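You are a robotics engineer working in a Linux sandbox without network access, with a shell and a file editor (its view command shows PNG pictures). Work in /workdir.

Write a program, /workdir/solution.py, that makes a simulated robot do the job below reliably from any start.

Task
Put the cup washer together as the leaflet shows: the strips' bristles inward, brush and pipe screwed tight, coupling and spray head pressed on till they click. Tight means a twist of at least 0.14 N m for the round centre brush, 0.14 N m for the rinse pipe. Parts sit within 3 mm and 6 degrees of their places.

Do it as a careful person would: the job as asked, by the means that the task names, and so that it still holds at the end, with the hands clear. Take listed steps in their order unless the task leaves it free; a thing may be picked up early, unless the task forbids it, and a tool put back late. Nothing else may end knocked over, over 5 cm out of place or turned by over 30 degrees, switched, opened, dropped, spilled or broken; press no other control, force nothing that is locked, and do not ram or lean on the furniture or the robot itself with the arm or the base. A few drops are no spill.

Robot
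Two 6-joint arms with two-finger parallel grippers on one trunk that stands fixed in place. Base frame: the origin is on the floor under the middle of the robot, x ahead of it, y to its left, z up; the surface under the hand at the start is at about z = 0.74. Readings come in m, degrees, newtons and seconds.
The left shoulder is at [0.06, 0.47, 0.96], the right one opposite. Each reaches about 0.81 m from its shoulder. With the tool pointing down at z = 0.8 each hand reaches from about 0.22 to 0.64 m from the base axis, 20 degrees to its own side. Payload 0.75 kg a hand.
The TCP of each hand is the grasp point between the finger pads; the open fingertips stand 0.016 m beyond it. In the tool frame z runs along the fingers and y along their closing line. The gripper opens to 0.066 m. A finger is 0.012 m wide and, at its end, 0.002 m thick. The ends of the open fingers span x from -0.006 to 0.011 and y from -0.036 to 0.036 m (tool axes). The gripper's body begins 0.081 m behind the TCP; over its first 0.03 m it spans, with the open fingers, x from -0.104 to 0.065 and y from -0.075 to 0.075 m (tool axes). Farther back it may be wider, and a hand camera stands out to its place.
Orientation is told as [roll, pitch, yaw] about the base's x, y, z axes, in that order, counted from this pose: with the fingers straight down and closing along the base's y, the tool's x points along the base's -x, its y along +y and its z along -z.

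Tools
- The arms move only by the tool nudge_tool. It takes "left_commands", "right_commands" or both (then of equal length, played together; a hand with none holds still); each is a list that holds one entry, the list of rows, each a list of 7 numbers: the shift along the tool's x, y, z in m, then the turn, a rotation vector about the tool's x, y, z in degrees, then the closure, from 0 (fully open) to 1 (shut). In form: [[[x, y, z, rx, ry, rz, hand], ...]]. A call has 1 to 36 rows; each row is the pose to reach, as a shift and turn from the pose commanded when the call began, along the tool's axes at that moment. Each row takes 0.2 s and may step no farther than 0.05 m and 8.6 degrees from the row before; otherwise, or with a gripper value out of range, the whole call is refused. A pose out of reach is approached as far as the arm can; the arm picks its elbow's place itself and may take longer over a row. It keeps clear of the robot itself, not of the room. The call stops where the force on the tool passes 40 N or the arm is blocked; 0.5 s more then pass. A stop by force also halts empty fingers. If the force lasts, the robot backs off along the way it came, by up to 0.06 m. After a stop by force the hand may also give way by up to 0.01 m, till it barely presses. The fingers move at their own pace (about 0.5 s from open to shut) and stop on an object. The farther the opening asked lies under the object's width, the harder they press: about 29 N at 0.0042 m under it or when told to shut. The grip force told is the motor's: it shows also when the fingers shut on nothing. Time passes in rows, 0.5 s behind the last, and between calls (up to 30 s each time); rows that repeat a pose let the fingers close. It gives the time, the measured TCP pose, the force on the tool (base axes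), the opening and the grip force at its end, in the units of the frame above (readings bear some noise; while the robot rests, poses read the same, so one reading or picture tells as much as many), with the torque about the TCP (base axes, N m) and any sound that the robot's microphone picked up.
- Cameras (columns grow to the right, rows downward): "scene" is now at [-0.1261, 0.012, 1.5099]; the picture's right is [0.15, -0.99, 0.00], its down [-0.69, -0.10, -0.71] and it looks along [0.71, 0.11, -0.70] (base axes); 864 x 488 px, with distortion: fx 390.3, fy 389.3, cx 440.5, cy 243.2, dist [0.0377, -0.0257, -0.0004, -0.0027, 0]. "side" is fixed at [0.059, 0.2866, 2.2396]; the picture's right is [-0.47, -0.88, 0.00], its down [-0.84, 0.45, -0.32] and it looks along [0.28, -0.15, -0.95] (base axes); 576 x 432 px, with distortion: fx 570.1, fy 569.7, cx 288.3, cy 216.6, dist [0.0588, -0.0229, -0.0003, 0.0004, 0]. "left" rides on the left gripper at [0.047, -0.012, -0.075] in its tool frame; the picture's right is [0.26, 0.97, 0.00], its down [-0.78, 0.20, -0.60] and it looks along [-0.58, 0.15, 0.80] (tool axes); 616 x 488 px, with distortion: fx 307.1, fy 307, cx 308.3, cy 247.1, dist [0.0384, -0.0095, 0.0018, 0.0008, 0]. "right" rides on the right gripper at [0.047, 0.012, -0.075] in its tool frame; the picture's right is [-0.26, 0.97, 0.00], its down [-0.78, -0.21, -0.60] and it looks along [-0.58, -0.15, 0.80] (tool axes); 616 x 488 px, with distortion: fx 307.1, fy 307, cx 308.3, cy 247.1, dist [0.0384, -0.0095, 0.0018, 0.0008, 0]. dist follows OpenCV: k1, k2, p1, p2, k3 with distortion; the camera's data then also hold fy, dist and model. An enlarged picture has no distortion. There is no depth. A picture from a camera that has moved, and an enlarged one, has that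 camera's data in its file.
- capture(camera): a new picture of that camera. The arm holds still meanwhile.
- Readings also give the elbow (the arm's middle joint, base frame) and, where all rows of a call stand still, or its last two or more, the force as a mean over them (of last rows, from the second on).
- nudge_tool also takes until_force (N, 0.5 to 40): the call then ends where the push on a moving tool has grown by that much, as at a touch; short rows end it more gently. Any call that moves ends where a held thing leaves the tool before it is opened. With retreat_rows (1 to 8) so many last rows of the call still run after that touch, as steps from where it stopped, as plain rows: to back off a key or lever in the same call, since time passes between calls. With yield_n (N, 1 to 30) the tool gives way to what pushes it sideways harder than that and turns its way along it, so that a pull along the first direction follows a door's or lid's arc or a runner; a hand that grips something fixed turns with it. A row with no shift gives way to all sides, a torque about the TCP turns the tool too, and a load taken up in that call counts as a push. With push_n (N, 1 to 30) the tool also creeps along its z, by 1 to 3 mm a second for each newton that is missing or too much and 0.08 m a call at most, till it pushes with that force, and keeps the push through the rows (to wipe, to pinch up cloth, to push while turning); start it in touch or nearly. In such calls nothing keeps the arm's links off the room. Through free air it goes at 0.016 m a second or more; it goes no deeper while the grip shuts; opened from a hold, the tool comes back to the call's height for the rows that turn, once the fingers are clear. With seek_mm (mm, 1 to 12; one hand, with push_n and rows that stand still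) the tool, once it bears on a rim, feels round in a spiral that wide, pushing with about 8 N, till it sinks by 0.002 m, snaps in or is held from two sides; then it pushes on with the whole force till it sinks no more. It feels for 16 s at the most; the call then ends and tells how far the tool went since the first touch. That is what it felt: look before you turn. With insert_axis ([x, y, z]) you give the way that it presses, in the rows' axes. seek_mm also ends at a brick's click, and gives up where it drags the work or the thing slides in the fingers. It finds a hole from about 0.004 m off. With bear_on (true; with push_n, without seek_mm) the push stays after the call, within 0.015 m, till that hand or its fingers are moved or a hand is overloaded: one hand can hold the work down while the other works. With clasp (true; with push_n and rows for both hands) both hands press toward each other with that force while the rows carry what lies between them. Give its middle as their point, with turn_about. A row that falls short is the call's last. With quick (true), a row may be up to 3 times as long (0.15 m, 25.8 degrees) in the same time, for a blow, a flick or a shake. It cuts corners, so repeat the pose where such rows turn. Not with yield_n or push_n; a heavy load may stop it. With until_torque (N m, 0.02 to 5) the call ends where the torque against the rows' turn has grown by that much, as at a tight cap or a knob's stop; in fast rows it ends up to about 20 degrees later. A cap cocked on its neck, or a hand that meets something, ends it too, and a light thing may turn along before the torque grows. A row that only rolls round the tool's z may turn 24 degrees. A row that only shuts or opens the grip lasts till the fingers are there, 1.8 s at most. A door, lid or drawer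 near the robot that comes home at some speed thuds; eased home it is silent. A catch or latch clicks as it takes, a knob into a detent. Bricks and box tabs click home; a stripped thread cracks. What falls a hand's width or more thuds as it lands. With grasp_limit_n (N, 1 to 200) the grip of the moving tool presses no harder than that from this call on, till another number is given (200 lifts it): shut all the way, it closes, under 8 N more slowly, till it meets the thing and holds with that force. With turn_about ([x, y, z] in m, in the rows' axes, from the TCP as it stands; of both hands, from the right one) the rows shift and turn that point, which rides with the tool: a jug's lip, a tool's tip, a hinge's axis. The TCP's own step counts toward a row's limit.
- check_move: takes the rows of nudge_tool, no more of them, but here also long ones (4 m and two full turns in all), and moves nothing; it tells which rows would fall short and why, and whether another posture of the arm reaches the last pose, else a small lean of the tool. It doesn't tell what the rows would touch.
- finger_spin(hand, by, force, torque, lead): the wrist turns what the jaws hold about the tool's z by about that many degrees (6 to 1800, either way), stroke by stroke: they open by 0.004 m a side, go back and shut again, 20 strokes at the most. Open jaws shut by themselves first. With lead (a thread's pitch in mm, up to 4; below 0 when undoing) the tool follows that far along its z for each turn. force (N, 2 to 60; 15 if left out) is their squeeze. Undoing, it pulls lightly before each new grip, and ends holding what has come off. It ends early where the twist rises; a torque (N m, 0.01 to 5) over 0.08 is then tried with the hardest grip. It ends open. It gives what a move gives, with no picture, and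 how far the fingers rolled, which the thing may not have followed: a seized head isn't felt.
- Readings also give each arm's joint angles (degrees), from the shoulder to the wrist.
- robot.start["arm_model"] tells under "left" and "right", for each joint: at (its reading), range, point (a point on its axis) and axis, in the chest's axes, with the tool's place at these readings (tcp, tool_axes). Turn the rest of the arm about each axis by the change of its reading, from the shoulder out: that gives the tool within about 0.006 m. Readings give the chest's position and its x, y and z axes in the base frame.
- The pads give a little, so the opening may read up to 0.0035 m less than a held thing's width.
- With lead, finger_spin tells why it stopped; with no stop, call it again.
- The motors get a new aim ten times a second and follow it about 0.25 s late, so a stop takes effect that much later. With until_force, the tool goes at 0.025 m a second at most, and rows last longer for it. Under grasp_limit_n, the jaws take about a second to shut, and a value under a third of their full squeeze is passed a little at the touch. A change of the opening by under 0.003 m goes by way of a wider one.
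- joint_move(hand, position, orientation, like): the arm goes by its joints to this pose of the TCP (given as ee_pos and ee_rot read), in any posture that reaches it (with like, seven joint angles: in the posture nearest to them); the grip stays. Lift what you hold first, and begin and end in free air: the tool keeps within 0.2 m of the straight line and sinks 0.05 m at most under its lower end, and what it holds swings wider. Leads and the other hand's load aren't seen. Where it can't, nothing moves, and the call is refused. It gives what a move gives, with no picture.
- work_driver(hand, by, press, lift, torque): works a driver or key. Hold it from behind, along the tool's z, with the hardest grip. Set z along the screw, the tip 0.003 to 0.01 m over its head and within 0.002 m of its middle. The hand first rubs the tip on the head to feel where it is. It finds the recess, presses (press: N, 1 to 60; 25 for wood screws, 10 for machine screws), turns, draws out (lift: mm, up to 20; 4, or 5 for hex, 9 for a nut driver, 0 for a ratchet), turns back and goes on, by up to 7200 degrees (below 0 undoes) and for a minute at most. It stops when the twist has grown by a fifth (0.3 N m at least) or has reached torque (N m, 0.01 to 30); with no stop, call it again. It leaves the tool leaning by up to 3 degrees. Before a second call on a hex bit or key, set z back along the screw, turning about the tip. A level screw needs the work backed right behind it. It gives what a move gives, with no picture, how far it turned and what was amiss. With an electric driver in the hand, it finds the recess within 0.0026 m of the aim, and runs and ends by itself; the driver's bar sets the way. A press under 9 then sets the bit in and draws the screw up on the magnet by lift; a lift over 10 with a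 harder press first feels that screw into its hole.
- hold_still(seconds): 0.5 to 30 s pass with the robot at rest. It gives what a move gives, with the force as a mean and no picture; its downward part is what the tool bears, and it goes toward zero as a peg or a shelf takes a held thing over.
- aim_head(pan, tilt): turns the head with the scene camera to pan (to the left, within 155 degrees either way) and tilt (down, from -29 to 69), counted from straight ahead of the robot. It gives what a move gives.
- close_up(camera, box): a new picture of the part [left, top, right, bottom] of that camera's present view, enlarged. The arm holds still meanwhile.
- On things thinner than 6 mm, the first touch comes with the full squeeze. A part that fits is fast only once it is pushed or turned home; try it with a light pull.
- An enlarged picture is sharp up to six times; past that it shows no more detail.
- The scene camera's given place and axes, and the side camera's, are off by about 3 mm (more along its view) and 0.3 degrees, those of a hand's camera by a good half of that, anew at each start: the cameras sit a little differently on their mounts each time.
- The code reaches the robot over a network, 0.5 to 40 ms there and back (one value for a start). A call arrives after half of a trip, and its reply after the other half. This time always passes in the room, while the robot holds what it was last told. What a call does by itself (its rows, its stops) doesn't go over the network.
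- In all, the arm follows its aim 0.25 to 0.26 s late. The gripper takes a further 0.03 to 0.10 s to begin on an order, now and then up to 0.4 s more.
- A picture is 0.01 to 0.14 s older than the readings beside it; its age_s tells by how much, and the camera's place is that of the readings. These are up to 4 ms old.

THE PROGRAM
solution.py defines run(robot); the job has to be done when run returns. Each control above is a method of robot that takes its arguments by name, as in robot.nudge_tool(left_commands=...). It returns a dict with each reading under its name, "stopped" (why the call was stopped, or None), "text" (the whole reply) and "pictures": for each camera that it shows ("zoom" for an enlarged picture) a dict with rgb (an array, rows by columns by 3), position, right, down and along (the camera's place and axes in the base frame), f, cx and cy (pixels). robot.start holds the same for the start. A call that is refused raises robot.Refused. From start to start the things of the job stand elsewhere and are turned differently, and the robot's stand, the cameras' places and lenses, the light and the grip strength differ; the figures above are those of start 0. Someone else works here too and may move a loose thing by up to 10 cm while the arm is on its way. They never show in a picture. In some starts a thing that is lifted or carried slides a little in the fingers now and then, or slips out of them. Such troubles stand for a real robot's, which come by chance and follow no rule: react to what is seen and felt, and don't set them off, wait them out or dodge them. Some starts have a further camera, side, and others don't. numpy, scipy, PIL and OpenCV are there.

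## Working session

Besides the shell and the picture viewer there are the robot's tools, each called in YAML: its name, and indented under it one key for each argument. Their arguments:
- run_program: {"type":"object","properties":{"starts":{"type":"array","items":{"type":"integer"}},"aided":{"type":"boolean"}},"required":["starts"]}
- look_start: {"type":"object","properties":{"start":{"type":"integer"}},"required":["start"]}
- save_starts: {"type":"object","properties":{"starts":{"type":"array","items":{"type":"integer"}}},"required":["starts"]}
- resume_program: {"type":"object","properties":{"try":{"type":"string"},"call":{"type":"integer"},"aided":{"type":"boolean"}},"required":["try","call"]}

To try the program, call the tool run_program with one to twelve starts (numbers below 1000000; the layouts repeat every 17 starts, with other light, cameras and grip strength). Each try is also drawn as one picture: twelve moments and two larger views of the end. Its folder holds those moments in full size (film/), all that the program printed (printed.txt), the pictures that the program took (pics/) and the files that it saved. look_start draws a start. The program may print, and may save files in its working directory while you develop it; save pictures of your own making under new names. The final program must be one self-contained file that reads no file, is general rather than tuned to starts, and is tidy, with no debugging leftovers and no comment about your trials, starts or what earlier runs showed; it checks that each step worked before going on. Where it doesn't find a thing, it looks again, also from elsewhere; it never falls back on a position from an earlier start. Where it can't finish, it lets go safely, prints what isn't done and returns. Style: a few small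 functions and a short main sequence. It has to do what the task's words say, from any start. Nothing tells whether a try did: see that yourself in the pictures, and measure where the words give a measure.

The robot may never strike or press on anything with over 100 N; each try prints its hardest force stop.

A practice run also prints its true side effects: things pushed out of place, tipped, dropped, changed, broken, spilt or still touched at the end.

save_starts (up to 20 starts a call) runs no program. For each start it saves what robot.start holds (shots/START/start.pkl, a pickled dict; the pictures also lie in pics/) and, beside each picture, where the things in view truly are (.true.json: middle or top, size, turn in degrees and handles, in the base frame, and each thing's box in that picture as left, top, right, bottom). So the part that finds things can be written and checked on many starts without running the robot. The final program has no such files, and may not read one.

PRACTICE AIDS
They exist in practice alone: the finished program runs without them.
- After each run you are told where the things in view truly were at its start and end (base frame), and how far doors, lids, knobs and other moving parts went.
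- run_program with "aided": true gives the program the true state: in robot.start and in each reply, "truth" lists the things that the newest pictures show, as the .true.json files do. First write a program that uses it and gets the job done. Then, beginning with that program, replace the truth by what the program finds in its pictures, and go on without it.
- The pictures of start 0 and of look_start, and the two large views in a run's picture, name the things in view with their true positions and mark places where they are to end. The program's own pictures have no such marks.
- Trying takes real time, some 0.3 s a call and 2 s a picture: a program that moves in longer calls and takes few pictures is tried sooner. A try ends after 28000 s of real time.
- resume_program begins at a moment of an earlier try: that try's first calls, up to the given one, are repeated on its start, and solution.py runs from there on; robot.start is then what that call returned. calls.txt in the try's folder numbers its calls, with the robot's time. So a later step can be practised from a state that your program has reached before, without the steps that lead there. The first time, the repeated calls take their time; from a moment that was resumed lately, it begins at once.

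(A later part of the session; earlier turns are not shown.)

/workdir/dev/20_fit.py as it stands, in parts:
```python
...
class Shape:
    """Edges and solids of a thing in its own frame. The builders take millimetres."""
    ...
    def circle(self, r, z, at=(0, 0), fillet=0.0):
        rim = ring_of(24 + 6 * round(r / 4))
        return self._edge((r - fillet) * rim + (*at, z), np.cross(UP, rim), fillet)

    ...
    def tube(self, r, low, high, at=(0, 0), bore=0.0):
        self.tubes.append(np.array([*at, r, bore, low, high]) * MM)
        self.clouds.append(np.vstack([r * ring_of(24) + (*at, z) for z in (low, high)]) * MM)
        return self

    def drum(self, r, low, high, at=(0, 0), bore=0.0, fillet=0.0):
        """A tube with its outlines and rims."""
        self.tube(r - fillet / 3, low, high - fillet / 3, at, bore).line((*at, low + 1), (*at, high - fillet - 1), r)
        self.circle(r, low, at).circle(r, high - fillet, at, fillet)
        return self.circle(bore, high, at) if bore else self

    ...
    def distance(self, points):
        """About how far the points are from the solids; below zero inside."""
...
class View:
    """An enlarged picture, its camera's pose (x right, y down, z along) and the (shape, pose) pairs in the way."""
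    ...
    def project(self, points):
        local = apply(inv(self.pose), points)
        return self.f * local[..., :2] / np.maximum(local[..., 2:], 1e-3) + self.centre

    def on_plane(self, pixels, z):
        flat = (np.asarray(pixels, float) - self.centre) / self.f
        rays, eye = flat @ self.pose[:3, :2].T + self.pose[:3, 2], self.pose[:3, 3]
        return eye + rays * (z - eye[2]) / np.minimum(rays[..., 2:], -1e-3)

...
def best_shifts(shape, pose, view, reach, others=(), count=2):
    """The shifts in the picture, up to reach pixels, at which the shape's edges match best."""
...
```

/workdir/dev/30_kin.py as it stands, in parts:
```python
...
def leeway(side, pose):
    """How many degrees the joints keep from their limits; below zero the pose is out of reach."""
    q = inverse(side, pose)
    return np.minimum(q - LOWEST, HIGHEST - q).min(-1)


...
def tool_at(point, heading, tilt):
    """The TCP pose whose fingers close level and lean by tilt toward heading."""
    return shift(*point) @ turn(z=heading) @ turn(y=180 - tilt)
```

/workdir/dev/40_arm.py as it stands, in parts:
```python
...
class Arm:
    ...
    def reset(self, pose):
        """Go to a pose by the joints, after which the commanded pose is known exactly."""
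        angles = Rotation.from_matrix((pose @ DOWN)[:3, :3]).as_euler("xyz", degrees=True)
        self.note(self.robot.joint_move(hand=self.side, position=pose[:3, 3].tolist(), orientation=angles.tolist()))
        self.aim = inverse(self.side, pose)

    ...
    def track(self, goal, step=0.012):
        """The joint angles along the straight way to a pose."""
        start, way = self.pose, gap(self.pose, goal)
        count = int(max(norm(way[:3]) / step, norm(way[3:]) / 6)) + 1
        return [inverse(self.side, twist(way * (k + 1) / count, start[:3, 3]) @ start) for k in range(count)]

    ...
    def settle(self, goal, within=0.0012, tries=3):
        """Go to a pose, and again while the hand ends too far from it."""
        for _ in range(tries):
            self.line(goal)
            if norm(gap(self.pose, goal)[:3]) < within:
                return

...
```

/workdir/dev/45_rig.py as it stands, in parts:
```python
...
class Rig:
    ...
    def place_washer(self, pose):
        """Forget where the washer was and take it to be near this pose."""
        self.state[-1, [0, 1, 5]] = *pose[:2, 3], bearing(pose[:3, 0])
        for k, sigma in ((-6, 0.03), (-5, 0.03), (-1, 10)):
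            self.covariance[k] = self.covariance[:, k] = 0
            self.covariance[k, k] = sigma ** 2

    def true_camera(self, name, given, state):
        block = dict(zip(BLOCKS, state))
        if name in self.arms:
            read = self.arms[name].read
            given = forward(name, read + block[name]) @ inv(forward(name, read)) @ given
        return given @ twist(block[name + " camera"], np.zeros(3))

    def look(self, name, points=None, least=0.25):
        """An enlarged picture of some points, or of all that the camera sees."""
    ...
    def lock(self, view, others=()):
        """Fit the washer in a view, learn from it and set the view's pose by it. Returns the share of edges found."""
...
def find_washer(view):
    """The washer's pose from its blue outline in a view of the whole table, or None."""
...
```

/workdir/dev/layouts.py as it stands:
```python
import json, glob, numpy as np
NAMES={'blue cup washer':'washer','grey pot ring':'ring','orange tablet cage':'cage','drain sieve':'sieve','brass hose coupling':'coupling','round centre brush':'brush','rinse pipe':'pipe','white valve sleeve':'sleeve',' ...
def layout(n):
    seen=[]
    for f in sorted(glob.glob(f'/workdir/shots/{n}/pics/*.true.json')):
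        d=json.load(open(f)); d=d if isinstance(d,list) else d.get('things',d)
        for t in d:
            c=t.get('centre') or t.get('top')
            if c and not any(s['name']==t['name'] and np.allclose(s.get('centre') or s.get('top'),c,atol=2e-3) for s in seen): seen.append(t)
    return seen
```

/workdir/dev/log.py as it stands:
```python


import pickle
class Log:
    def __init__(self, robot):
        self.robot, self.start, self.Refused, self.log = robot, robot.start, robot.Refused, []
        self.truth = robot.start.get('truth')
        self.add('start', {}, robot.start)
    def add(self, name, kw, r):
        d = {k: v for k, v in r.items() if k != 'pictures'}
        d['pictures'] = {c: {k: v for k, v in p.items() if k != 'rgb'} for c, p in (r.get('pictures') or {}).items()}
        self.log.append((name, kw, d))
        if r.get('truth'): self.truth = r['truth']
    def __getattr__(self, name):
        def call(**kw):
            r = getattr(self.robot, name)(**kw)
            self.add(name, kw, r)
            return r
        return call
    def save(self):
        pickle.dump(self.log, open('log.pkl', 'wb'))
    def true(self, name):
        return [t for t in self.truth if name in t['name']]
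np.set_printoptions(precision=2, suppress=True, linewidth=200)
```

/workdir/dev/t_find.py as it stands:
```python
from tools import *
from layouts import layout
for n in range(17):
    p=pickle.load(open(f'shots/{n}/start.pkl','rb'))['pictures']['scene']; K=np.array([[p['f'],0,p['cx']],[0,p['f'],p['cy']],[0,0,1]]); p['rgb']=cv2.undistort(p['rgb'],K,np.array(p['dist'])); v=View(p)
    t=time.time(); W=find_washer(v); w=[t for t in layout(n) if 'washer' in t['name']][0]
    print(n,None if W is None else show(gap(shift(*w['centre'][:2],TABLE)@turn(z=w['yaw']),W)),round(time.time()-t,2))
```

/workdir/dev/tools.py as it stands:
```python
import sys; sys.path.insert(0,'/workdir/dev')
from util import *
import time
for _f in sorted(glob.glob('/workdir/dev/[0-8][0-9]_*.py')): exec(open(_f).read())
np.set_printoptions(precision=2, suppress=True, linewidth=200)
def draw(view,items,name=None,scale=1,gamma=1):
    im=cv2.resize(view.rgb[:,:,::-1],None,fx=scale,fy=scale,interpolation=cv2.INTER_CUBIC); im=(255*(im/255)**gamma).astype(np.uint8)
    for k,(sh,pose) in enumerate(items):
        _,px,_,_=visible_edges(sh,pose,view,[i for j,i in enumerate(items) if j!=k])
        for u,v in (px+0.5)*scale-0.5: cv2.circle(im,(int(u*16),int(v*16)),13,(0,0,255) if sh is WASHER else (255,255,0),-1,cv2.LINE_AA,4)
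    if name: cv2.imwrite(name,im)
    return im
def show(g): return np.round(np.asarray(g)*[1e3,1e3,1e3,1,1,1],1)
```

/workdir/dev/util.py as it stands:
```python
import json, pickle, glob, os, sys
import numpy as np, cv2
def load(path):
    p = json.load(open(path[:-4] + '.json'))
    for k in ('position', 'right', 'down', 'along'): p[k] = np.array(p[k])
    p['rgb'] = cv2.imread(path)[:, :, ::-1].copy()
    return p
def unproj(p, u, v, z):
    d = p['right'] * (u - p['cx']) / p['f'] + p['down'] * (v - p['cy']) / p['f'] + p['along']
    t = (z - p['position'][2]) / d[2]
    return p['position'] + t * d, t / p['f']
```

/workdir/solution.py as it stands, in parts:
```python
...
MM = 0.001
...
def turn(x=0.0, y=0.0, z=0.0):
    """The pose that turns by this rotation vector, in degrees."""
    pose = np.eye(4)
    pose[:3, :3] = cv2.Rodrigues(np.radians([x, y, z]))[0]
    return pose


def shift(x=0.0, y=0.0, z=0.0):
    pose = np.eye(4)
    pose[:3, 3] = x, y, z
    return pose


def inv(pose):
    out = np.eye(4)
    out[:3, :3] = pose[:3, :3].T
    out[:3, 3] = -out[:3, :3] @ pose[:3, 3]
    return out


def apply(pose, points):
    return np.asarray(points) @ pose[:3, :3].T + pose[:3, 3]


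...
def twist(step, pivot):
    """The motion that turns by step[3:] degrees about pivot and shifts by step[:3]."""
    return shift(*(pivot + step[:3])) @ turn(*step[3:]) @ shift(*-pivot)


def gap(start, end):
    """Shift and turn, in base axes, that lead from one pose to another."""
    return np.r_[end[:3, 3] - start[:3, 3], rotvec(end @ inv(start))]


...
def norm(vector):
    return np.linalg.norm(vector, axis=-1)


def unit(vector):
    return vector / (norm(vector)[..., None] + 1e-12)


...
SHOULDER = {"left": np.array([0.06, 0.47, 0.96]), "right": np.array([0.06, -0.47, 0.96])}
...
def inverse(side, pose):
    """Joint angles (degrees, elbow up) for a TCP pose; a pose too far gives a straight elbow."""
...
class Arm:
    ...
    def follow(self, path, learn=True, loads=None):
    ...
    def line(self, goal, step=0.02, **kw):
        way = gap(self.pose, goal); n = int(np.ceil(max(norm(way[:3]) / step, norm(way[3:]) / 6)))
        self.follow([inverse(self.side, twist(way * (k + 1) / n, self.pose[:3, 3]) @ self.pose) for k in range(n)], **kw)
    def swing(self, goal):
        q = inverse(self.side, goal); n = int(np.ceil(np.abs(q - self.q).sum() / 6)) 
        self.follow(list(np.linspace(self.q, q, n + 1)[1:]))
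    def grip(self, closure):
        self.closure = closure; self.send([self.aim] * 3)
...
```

```bash
cd /workdir; echo $PYTHONPATH; python3 dev/t_find.py
```

```text
0 [-1.9  0.  -0.   0.   0.  -0.6] 0.55
1 [-2.9  6.6 -0.   0.   0.   0.4] 0.54
2 [-3.3 -1.6 -0.  -0.  -0.   0.8] 0.54
3 [ 0.5  1.3 -0.   0.   0.  -0.5] 0.54
4 [-5.8  2.2 -0.   0.   0.  -0.1] 0.54
5 [-3.6  3.8 -0.   0.   0.  -0.5] 0.54
6 [-1.3 -3.8 -0.   0.   0.   0.1] 0.55
7 [ 3.9  1.5 -0.   0.   0.   0.3] 0.54
8 [ 3.1 -5.5 -0.  -0.  -0.  -1. ] 0.55
9 [-4.7 -0.8 -0.   0.   0.   0.7] 0.54
10 [-5.9 -2.5 -0.   0.   0.  -0.1] 0.55
11 [-0.8  8.3 -0.   0.   0.  -0.2] 0.55
12 [ 6.2  7.8 -0.   0.   0.   0.4] 0.55
13 [12.5  0.6 -0.  -0.   0.  -0.1] 0.49
14 [-16.7  -0.7  -0.    0.    0.    3.9] 0.54
15 [ 3.9  6.6 -0.   0.   0.   1.2] 0.47
16 [-3.5  2.1 -0.   0.   0.  -0.1] 0.55
```

```bash
cd /workdir; cat > dev/50_plan.py <<'E'
# ---------------------------------------------------------------- choosing grasps

def block_points(low, high):
    """Points about a centimetre apart on the faces of a box (millimetres)."""
    points = np.array(list(itertools.product(*(np.linspace(a, b, int(2 + (b - a) / 14)) for a, b in zip(low, high)))))
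    return points[((points == low) | (points == high)).any(1)]


BODY = MM * np.vstack([block_points(*corners) for corners in (
    ((-30, -75, -108), (30, 75, -81)), ((30, -22, -100), (66, 22, -72)),
    ((-104, -24, -150), (-55, 24, -100)), ((-30, -32, -235), (30, 32, -120)))])


def hand_points(opening):
    """Points on the fingers and the gripper's body, in the tool's frame."""
    tips, roots = [(0, 0, 16), (8, 0, 16), (4, 2, 16), (4, 2, 16)], [(-28, 3, -52), (29, 3, -52), (-28, 28, -52), (29, 28, -52)]
    finger = np.linspace(tips, roots, 10).reshape(-1, 3) * MM + (0, opening / 2, 0)
    return np.vstack([finger, finger * (1, -1, 1), BODY])


def clearance(poses, opening, bodies):
    """How far the hand keeps from the bodies in each pose, up to 2 cm."""
    points = hand_points(opening) @ np.swapaxes(poses[:, :3, :3], 1, 2) + poses[:, None, :3, 3]
    nearest = np.full(points.shape[:2], 0.02)
    for shape, pose in bodies:
        cloud = apply(pose, np.vstack(shape.clouds))
        close = ((points > cloud.min(0) - 0.02) & (points < cloud.max(0) + 0.02)).all(-1)
        nearest[close] = np.minimum(nearest[close], shape.distance(apply(inv(pose), points[close])))
    return nearest.min(1)


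E
cat > dev/e6.py <<'E'
HITCH = {'cage': (CAGE, 46, 16), 'sieve': (SIEVE, 40.5, 19), 'boss': (STUD, 44, 13), 'nipple': (NIPPLE, 54, 7.5)}
def scene_look(rig):
    rig.lenses['scene'].pose = rig.true_camera('scene', rig.head, rig.state)
    v = rig.look('scene', apply(rig.washer, MM * np.array([(x, y, z) for x in (-230, 230) for y in (-160, 160) for z in (0, 170)])))
    W = find_washer(v); rig.place_washer(W); return rig.lock(v)
def tow(robot, rig, side, hitch, move, spin):
    a = rig.arms[side]; at, top, r = HITCH[hitch]
    P = apply(rig.washer, MM * np.array([*at, 32 + 3.5 + 15 if hitch != 'nipple' else 57]))
    opts = [(h, t) for h in range(0, 360, 15) for t in (0, 10, 20, 30, 40)]
    poses = np.array([tool_at(P, h, t) @ shift(z=-0.016) for h, t in opts]); poses[:, :3, 3] = P - [0, 0, 0.015] - 0.016 * poses[:, :3, 2] - 0.004 * poses[:, :3, 0] + [0, 0, 0.001]
    ends = twist(np.r_[move, 0, 0, 0, spin], P) @ poses
    lee = np.minimum(np.minimum(leeway(side, poses), leeway(side, ends)), leeway(side, shift(z=0.07) @ poses))
    pot = Shape().tube(64.3, 32, 154, POT)
    clr = clearance(poses, 2 * r * MM + 0.016, [(pot, rig.washer)])
    score = np.minimum(lee, 12) + 600 * clr - 0.2 * np.array(opts)[:, 1] - 0.02 * np.abs(inverse(side, poses)[:, 5]) - 100 * (lee < 0) - 100 * (clr < 0.005)
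    k = score.argmax(); g = inv(rig.washer) @ poses[k]; print(side, hitch, 'grasp', opts[k], 'lee', lee[k].round(), 'clr', clr[k].round(3))
    if score[k] < -50: return
    a.closure = 1 - (2 * r * MM + 0.018) / OPENING
    hi = shift(z=0.2) @ poses[k]
    while leeway(side, hi) < 0: hi = shift(*(0.01 * unit((SHOULDER[side] - P) * [1, 1, 0]))) @ hi
    a.swing(hi)
    for dz in (0.07, 0.03):
        a.line(shift(z=dz) @ rig.washer @ g, step=0.03); v = rig.look(side); p0 = v.pose; s = rig.lock(v); print('  lock', round(s, 2), gap(p0, v.pose) * [1e3, 1e3, 1e3, 1, 1, 1], a.offset)
    a.settle(shift(z=0.015) @ rig.washer @ g); a.line(rig.washer @ g); a.grip(0); print('  width', a.width, 'err', gap(a.pose, rig.washer @ g) * [1e3, 1e3, 1e3, 1, 1, 1])
    rig.look(side)
    w0 = robot.true('washer')[0]; start = a.pose; goal = twist(np.r_[move, 0, 0, 0, spin], P) @ start
    F = 13 * unit(np.r_[move, 0])
    for it in range(3):
        path = a.track(goal, 0.008); path = [a.read + a.offset] * 4 + path + path[-1:] * 4
        pushes = np.outer(np.r_[0.4, 0.7, 0.9, np.ones(len(path) - 7), 1, 1, 1, 1], F)
        a.follow(path, pushes, free=False); e = gap(a.pose, goal)
        print('  towed: left', e * [1e3, 1e3, 1e3, 1, 1, 1], 'F', a.reply[side + '_contact_force'], a.reply[side + '_moment'], 'w', a.width, a.reply['stopped'])
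        if norm(e[:2]) < 0.008 or a.reply['stopped']: break
        F = (norm(F) + 2) * unit(e[:3] * [1, 1, 0])
    a.follow([a.read + a.offset] * 3, np.outer([0.6, 0.3, 0], F), free=False)
    a.grip(2 * r * MM + 0.018); a.line(shift(z=0.07) @ a.pose, step=0.03)
    hi = shift(z=0.13) @ a.pose
    while leeway(side, hi) < 0: hi = shift(*(0.01 * unit((SHOULDER[side] - P) * [1, 1, 0]))) @ hi
    a.swing(hi); a.swing(a.home)
    s = scene_look(rig); w1 = robot.true('washer')[0]
    print('  true', w0['centre'][:2], w0['yaw'], '->', w1['centre'][:2], w1['yaw'], 'est', rig.state[-1], round(s, 2))

def run(robot):
    robot = Log(robot)
    try:
        arms = {s: Arm(robot, s) for s in ('left', 'right')}; rig = Rig(robot, arms)
        for a in arms.values(): a.reset(a.home)
        robot.aim_head(pan=0, tilt=50)
        v = rig.look('scene'); rig.head = v.given; rig.place_washer(find_washer(v)); print(scene_look(rig), rig.state[-1], robot.true('washer'))
        if rig.state[-1, 0] > 0.6:
            tow(robot, rig, 'left', 'cage', [-0.10, 0.0], 0)
            tow(robot, rig, 'right', 'nipple', [0.0, -0.07], 15)
        else:
            tow(robot, rig, 'left', 'cage', [-0.07, 0.04], 0)
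            tow(robot, rig, 'right', 'sieve', [0.07, -0.01], 20)
            tow(robot, rig, 'right', 'boss', [-0.02, 0.07], 15)
    finally:
        robot.save()
E
cat > dev/build.sh <<'E'
#!/bin/bash
# build.sh [dev file...]: final modules, plus the log wrapper and an experiment if named
cd /workdir
if [ $# -gt 0 ]; then cat dev/[0-8][0-9]_*.py dev/log.py "$@" > solution.py; else cat dev/[0-9][0-9]_*.py > solution.py; fi
python3 -m py_compile solution.py && wc -l solution.py
E
chmod +x dev/build.sh; dev/build.sh dev/e6.py
```

```text
692 solution.py
```

run_program:
  starts: [6,10]
  aided: true

```text
start 6: the program ran to its end; ended at 114 s after 62 calls; force stops 0; side effects: none; picture: runs/010_start6/film.png
truly, at the start (base frame, m): blue cup washer middle [0.564, -0.006, 0.817], turned -116.0 degrees; brush strip middle [0.592, 0.391, 0.826], turned -90.0 degrees; brush strip middle [0.592, 0.339, 0.826], turned -90.0 degrees; brush strip middle [0.593, 0.287, 0.826], turned -90.0 degrees; brush strip middle [0.593, 0.235, 0.826], turned -90.0 degrees; grey pot ring middle [0.415, 0.257, 0.757], turned 98.0 degrees; drain sieve middle [0.305, 0.036, 0.754], turned 40.0 degrees; orange tablet cage middle [0.362, 0.022, 0.759], turned 24.0 degrees; white valve sleeve middle [0.299, -0.129, 0.753], turned -32.0 degrees; green cup rest middle [0.445, -0.366, 0.749], turned -12.0 degrees; round centre brush middle [0.57, -0.245, 0.831], turned 93.0 degrees; brass hose coupling middle [0.3, 0.22, 0.768], turned 93.0 degrees; rinse pipe middle [0.575, -0.334, 0.818], turned 93.0 degrees; yellow spray head middle [0.386, -0.155, 0.751], turned 65.0 degrees; white bearing ring middle [0.59, 0.745, 0.767], turned 90.0 degrees; steel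 collar middle [0.59, 0.69, 0.761], turned 90.0 degrees
truly, at the end (base frame, m): blue cup washer middle [0.53, 0.086, 0.817], turned -107.0 degrees; brush strip middle [0.6, 0.417, 0.826], turned -90.0 degrees; brush strip middle [0.6, 0.365, 0.826], turned -90.0 degrees; brush strip middle [0.599, 0.313, 0.826], turned -90.0 degrees; brush strip middle [0.599, 0.261, 0.826], turned -90.0 degrees; grey pot ring middle [0.415, 0.257, 0.757], turned 98.0 degrees; drain sieve middle [0.305, 0.036, 0.754], turned 40.0 degrees; orange tablet cage middle [0.362, 0.022, 0.759], turned 24.0 degrees; white valve sleeve middle [0.299, -0.129, 0.753], turned -32.0 degrees; green cup rest middle [0.445, -0.366, 0.749], turned -12.0 degrees; round centre brush middle [0.57, -0.245, 0.831], turned 93.0 degrees; brass hose coupling middle [0.3, 0.22, 0.768], turned 93.0 degrees; rinse pipe middle [0.575, -0.334, 0.818], turned 93.0 degrees; yellow spray head middle [0.386, -0.155, 0.751], turned 65.0 degrees; herb dip middle [0.365, -0.585, 0.751], turned -89.0 degrees; mustard dip middle [0.365, -0.49, 0.751], turned -93.0 degrees
0.8820429449771277 [   0.57   -0.01   -0.      0.      0.   -116.47] [{'name': 'blue cup washer', 'centre': [0.564, -0.006, 0.817], 'size': [0.296, 0.16, 0.154], 'yaw': -116.0, 'tilt': 0, 'foot_top_z': [0.74, 0.894]}]
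left cage grasp (345, 40) lee 11.0 clr 0.02
  lock 0.57 [-3.14 -2.05  0.74  1.03 -0.88 -5.84] [-0.37 -0.22  0.42 -0.58 -2.64  5.28]
  lock 0.51 [-1.68 -0.13  0.14 -0.24  0.49  0.43] [-0.38 -0.31  0.6  -0.76 -2.66  5.07]
  width 0.0311 err [-0.87 -1.15 -0.63 -0.02 -0.05 -0.33]
  towed: left [-3.54  0.38  0.26 -0.03  0.2   0.25] F [13.8, -7.4, 0.3] [0.0, -0.12, -0.19] w 0.0313 None
  true [0.564, -0.006] -116.0 -> [0.5, 0.025] -123.0 est [   0.5     0.02   -0.      0.      0.   -122.6 ] 0.88
right sieve grasp (45, 10) lee 16.0 clr 0.02
  lock 0.77 [ 3.06 -5.94  0.7   0.11  1.03  1.34] [-0.76 -0.24  0.37  1.29  0.37 -2.55]
  lock 0.72 [ 0.67 -0.15 -1.28 -0.05 -0.01  0.14] [-0.79 -0.13  0.31  1.28  0.32 -2.66]
  width 0.037 err [-0.14 -1.33 -1.27 -0.26  0.07  0.18]
  towed: left [-21.21  27.21   1.51   1.2    0.48   2.54] F [-6.6, -2.3, -4.6] [0.07, 0.13, 0.33] w 0.0367 None
  towed: left [ 32.38 -29.8    0.34  -1.05  -1.33  -2.84] F [3.4, -2.8, -0.1] [-0.16, -0.26, -0.17] w 0.0343 None
  towed: left [-11.56   8.51  -2.18   0.09   0.96   1.04] F [-2.8, -1.3, 0.1] [-0.07, -0.07, -0.03] w 0.0 stopped in row 9 (right hand): the held thing left the tool; the commanded pose is now the measured one
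  true [0.5, 0.025] -122.0 -> [0.538, 0.024] -108.0 est [   0.54    0.02   -0.      0.      0.   -108.31] 0.89
right boss grasp (30, 30) lee 12.0 clr 0.02
  lock 0.65 [ 0.27  1.07  1.33 -0.04  0.06 -0.32] [-0.75 -0.17  0.24  1.23  0.45 -2.43]
  lock 0.58 [ 0.08  0.42  0.   -0.18  0.08 -0.15] [-0.76 -0.14  0.17  1.24  0.55 -2.43]
  width 0.0257 err [-0.36 -0.64 -0.73 -0.01 -0.01 -0.02]
  towed: left [ 17.6  -14.46   0.91   0.13  -0.39  -1.58] F [0.9, -9.5, -0.6] [-0.35, 0.06, -0.16] w 0.0257 None
  towed: left [-27.53  24.37   0.43   0.21   0.52   2.54] F [-4.0, 7.3, -1.6] [0.01, 0.17, 0.22] w 0.0254 None
  towed: left [-11.8    9.75   0.72   0.04  -0.06   1.63] F [-2.2, -0.2, 1.2] [-0.16, -0.14, -0.22] w 0.0257 stopped in row 9 (right hand): the arm was blocked; the commanded pose is now the measured one
  true [0.538, 0.024] -108.0 -> [0.53, 0.086] -107.0 est [   0.53    0.08   -0.      0.      0.   -107.25] 0.88

start 10: the program ran to its end; ended at 79 s after 42 calls; force stops 0; side effects: none; picture: runs/010_start10/film.png
truly, at the start (base frame, m): blue cup washer middle [0.635, 0.096, 0.817], turned 177.0 degrees; brush strip middle [0.591, 0.42, 0.826], turned -89.0 degrees; brush strip middle [0.592, 0.368, 0.826], turned -89.0 degrees; brush strip middle [0.592, 0.316, 0.826], turned -89.0 degrees; brush strip middle [0.593, 0.264, 0.826], turned -89.0 degrees; grey pot ring middle [0.437, 0.338, 0.757], turned -156.0 degrees; drain sieve middle [0.405, -0.205, 0.754], turned 98.0 degrees; orange tablet cage middle [0.512, -0.113, 0.759], turned 18.0 degrees; white valve sleeve middle [0.744, -0.246, 0.753], turned 137.0 degrees; green cup rest middle [0.416, -0.297, 0.749], turned 15.0 degrees; round centre brush middle [0.656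, -0.112, 0.831], turned 52.0 degrees; brass hose coupling middle [0.426, 0.141, 0.768], turned -129.0 degrees; rinse pipe middle [0.6, -0.182, 0.818], turned 52.0 degrees; yellow spray head middle [0.557, -0.289, 0.751], turned 34.0 degrees; steel collar middle [0.69, 0.74, 0.761], turned 90.0 degrees; white bearing ring middle [0.69, 0.795, 0.767], turned 90.0 degrees
truly, at the end (base frame, m): blue cup washer middle [0.552, 0.032, 0.817], turned -141.0 degrees; brush strip middle [0.591, 0.42, 0.826], turned -89.0 degrees; brush strip middle [0.592, 0.368, 0.826], turned -89.0 degrees; brush strip middle [0.592, 0.316, 0.826], turned -89.0 degrees; brush strip middle [0.593, 0.264, 0.826], turned -89.0 degrees; grey pot ring middle [0.437, 0.338, 0.757], turned -156.0 degrees; drain sieve middle [0.405, -0.205, 0.754], turned 98.0 degrees; orange tablet cage middle [0.514, -0.116, 0.759], turned 19.0 degrees; white valve sleeve middle [0.744, -0.246, 0.753], turned 137.0 degrees; green cup rest middle [0.416, -0.297, 0.749], turned 15.0 degrees; round centre brush middle [0.656, -0.112, 0.831], turned 52.0 degrees; brass hose coupling middle [0.374, 0.122, 0.768], turned -158.0 degrees; rinse pipe middle [0.6, -0.182, 0.818], turned 52.0 degrees; yellow spray head middle [0.557, -0.289, 0.751], turned 34.0 degrees; herb dip middle [0.465, -0.535, 0.751], turned -89.0 degrees; mustard dip middle [0.465, -0.44, 0.751], turned -93.0 degrees
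0.8777741535133357 [  0.64   0.09  -0.     0.     0.   177.29] [{'name': 'blue cup washer', 'centre': [0.635, 0.096, 0.817], 'size': [0.296, 0.16, 0.154], 'yaw': 177.0, 'tilt': 0, 'foot_top_z': [0.74, 0.894]}]
left cage grasp (300, 30) lee 12.0 clr 0.02
  lock 0.7 [ 0.62  0.51 -1.73  1.13 -0.91 -1.8 ] [-0.23  0.12  0.02  0.79 -0.05  1.56]
  lock 0.61 [ 0.56 -0.75 -1.53 -0.33 -0.    0.1 ] [-0.22  0.29 -0.17  0.64 -0.07  1.59]
  width 0.0319 err [ 0.29  0.24  0.65  0.1  -0.09  0.06]
  towed: left [-9.26 -7.11 -0.47  0.19  0.79 -1.2 ] F [14.9, 3.0, 2.1] [-0.11, 0.12, 0.01] w 0.031 None
  towed: left [ 0.45  1.97 -0.39  0.12  0.34 -0.7 ] F [6.3, 10.2, 3.6] [0.17, -0.35, 0.51] w 0.031 None
  true [0.635, 0.096] 177.0 -> [0.554, 0.102] -163.0 est [   0.56    0.1    -0.      0.      0.   -163.05] 0.88
right nipple grasp (45, 20) lee 13.0 clr 0.02
  lock 0.86 [-0.04 -3.81 -2.62 -3.98 -1.21 -0.06] [ 0.5   0.49 -0.47 -3.71  2.15  1.17]
  lock 0.75 [-0.52 -0.02  0.08 -0.39  0.13  0.08] [ 0.54  0.5  -0.5  -3.8   2.36  1.19]
  width 0.0148 err [ 0.88  0.21 -1.07  0.18 -0.13  0.25]
  towed: left [-13.48   9.29   0.67  -0.61   0.92   1.7 ] F [4.9, 12.1, -0.3] [0.19, 0.12, 0.04] w 0.0148 None
  towed: left [ 29.37 -28.05   0.13  -0.93  -0.21  -3.44] F [7.1, -0.6, 0.1] [-0.24, -0.21, -0.05] w 0.0144 None
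  towed: left [-31.44  33.67   0.68   0.62   0.7    3.75] F [-5.7, 4.3, 0.1] [0.06, 0.26, 0.15] w 0.0144 None
  true [0.554, 0.101] -163.0 -> [0.552, 0.032] -141.0 est [   0.55    0.03   -0.      0.      0.   -141.49] 0.88
```

```bash
cd /workdir
cat >> dev/25_shapes.py <<'E'
def rest_shape():
    shape = Shape().drum(13, 0, 18, bore=7.5, fillet=1)
    for k in range(4):
        shape.box((12, -4.5, 0), (46, 4.5, 6), turn(z=90 * k), edges=True)
    return shape


SHAPES = {
    "cage": Shape().drum(12, 0, 38, fillet=1).circle(9, 38),
    "sieve": Shape().drum(15, 0, 6).drum(6, 6, 28, fillet=1),
    "coupling": Shape().drum(14, 0, 22).drum(10.5, 22, 32).drum(6, 32, 56, bore=4),
    "brush": Shape().drum(10, 0, 15).tube(22, 25, 110).drum(13, 123, 151, fillet=2),
    "strip": Shape().box((-3, -12, 0), (3, 12, 140), edges=True).box((3, -9, 22), (19, 9, 112)),
    "ring": Shape().drum(68.5, 0, 34, bore=47.5, fillet=3),
    "pipe": Shape().drum(13, 0, 20).drum(6.5, 20, 125, fillet=1),
    "sleeve": Shape().drum(12, 0, 26, bore=7.5, fillet=1),
    "rest": rest_shape(),
    "head": Shape().drum(12, 0, 22, fillet=4),
}


E
cat > dev/t_parts.py <<'E'
from tools import *
from layouts import *
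L=layout(0); tiles=[]
for f,names in (('008',['cage','sieve','brush']),('009',['sieve','rest','sleeve','head']),('010',['ring','coupling']),('007',['strip']),('../../005_start0/pics/007',['pipe'])):
    v=View(load(f'runs/001_start0/pics/{f}_zoom.png'))
    for nm in names:
        t=[t for t in L if NAMES.get(t['name'])==nm][-1]; sh=SHAPES[nm]
        P=shift(*t['centre'][:2],t['foot_top_z'][0])@turn(z=t['yaw']+(-90 if nm=='strip' else 0))
        if nm=='strip': P=P@shift(x=-0.009)
        best=max((fit(sh,shift(*(v.on_plane(v.project(P[:3,3])+d,P[2,3])-P[:3,3]))@P,[v],np.array([.01,.01,0,.1,.1,3])) for d in best_shifts(sh,P,v,20)),key=lambda r:r[1])
        print(nm,round(best[1],2),show(gap(P,best[0])),t['size'],t['foot_top_z'])
        px=v.project(apply(best[0],np.vstack(sh.clouds))); c=(px.min(0)+px.max(0))/2; h=np.ptp(px,axis=0).max()*0.6; s=200/h
        im=draw(v,[(sh,best[0])],scale=s); tiles.append(cv2.getRectSubPix(im,(400,400),tuple(c*s)))
tiles+=[tiles[0]*0]*(-len(tiles)%4)
cv2.imwrite('view/a.png',np.vstack([np.hstack(tiles[i:i+4]) for i in range(0,len(tiles),4)]))
E
python3 dev/t_parts.py
```

```text
cage 0.95 [-1.2 -0.  -0.  -0.  -0.   0. ] [0.024, 0.024, 0.038] [0.74, 0.778]
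sieve 0.89 [-2.2 -0.3 -0.  -0.  -0.   0. ] [0.03, 0.03, 0.028] [0.74, 0.768]
brush 0.77 [-3.7  0.4 -0.   0.  -0.  -0. ] [0.056, 0.056, 0.151] [0.756, 0.907]
sieve 0.73 [-2.5 -0.3 -0.   0.   0.  -0. ] [0.03, 0.03, 0.028] [0.74, 0.768]
rest 0.6 [-1.1 -0.1 -0.  -0.   0.  -0.4] [0.092, 0.092, 0.018] [0.74, 0.758]
sleeve 0.69 [-1.2  0.  -0.  -0.   0.   0. ] [0.024, 0.024, 0.026] [0.74, 0.766]
head 0.62 [-1.9 -0.1 -0.  -0.  -0.  -0. ] [0.024, 0.024, 0.022] [0.74, 0.762]
ring 0.59 [-2.5 -1.9 -0.  -0.   0.  -0. ] [0.137, 0.137, 0.034] [0.74, 0.774]
coupling 0.87 [-1.3 -1.  -0.   0.  -0.  -0. ] [0.028, 0.028, 0.056] [0.74, 0.796]
strip 0.67 [-5.6 -1.2  0.  -0.1 -0.   0.6] [0.024, 0.024, 0.14] [0.755, 0.896]
pipe 0.89 [-1.5 -0.5 -0.  -0.  -0.  -0. ] [0.026, 0.026, 0.125] [0.756, 0.881]
```

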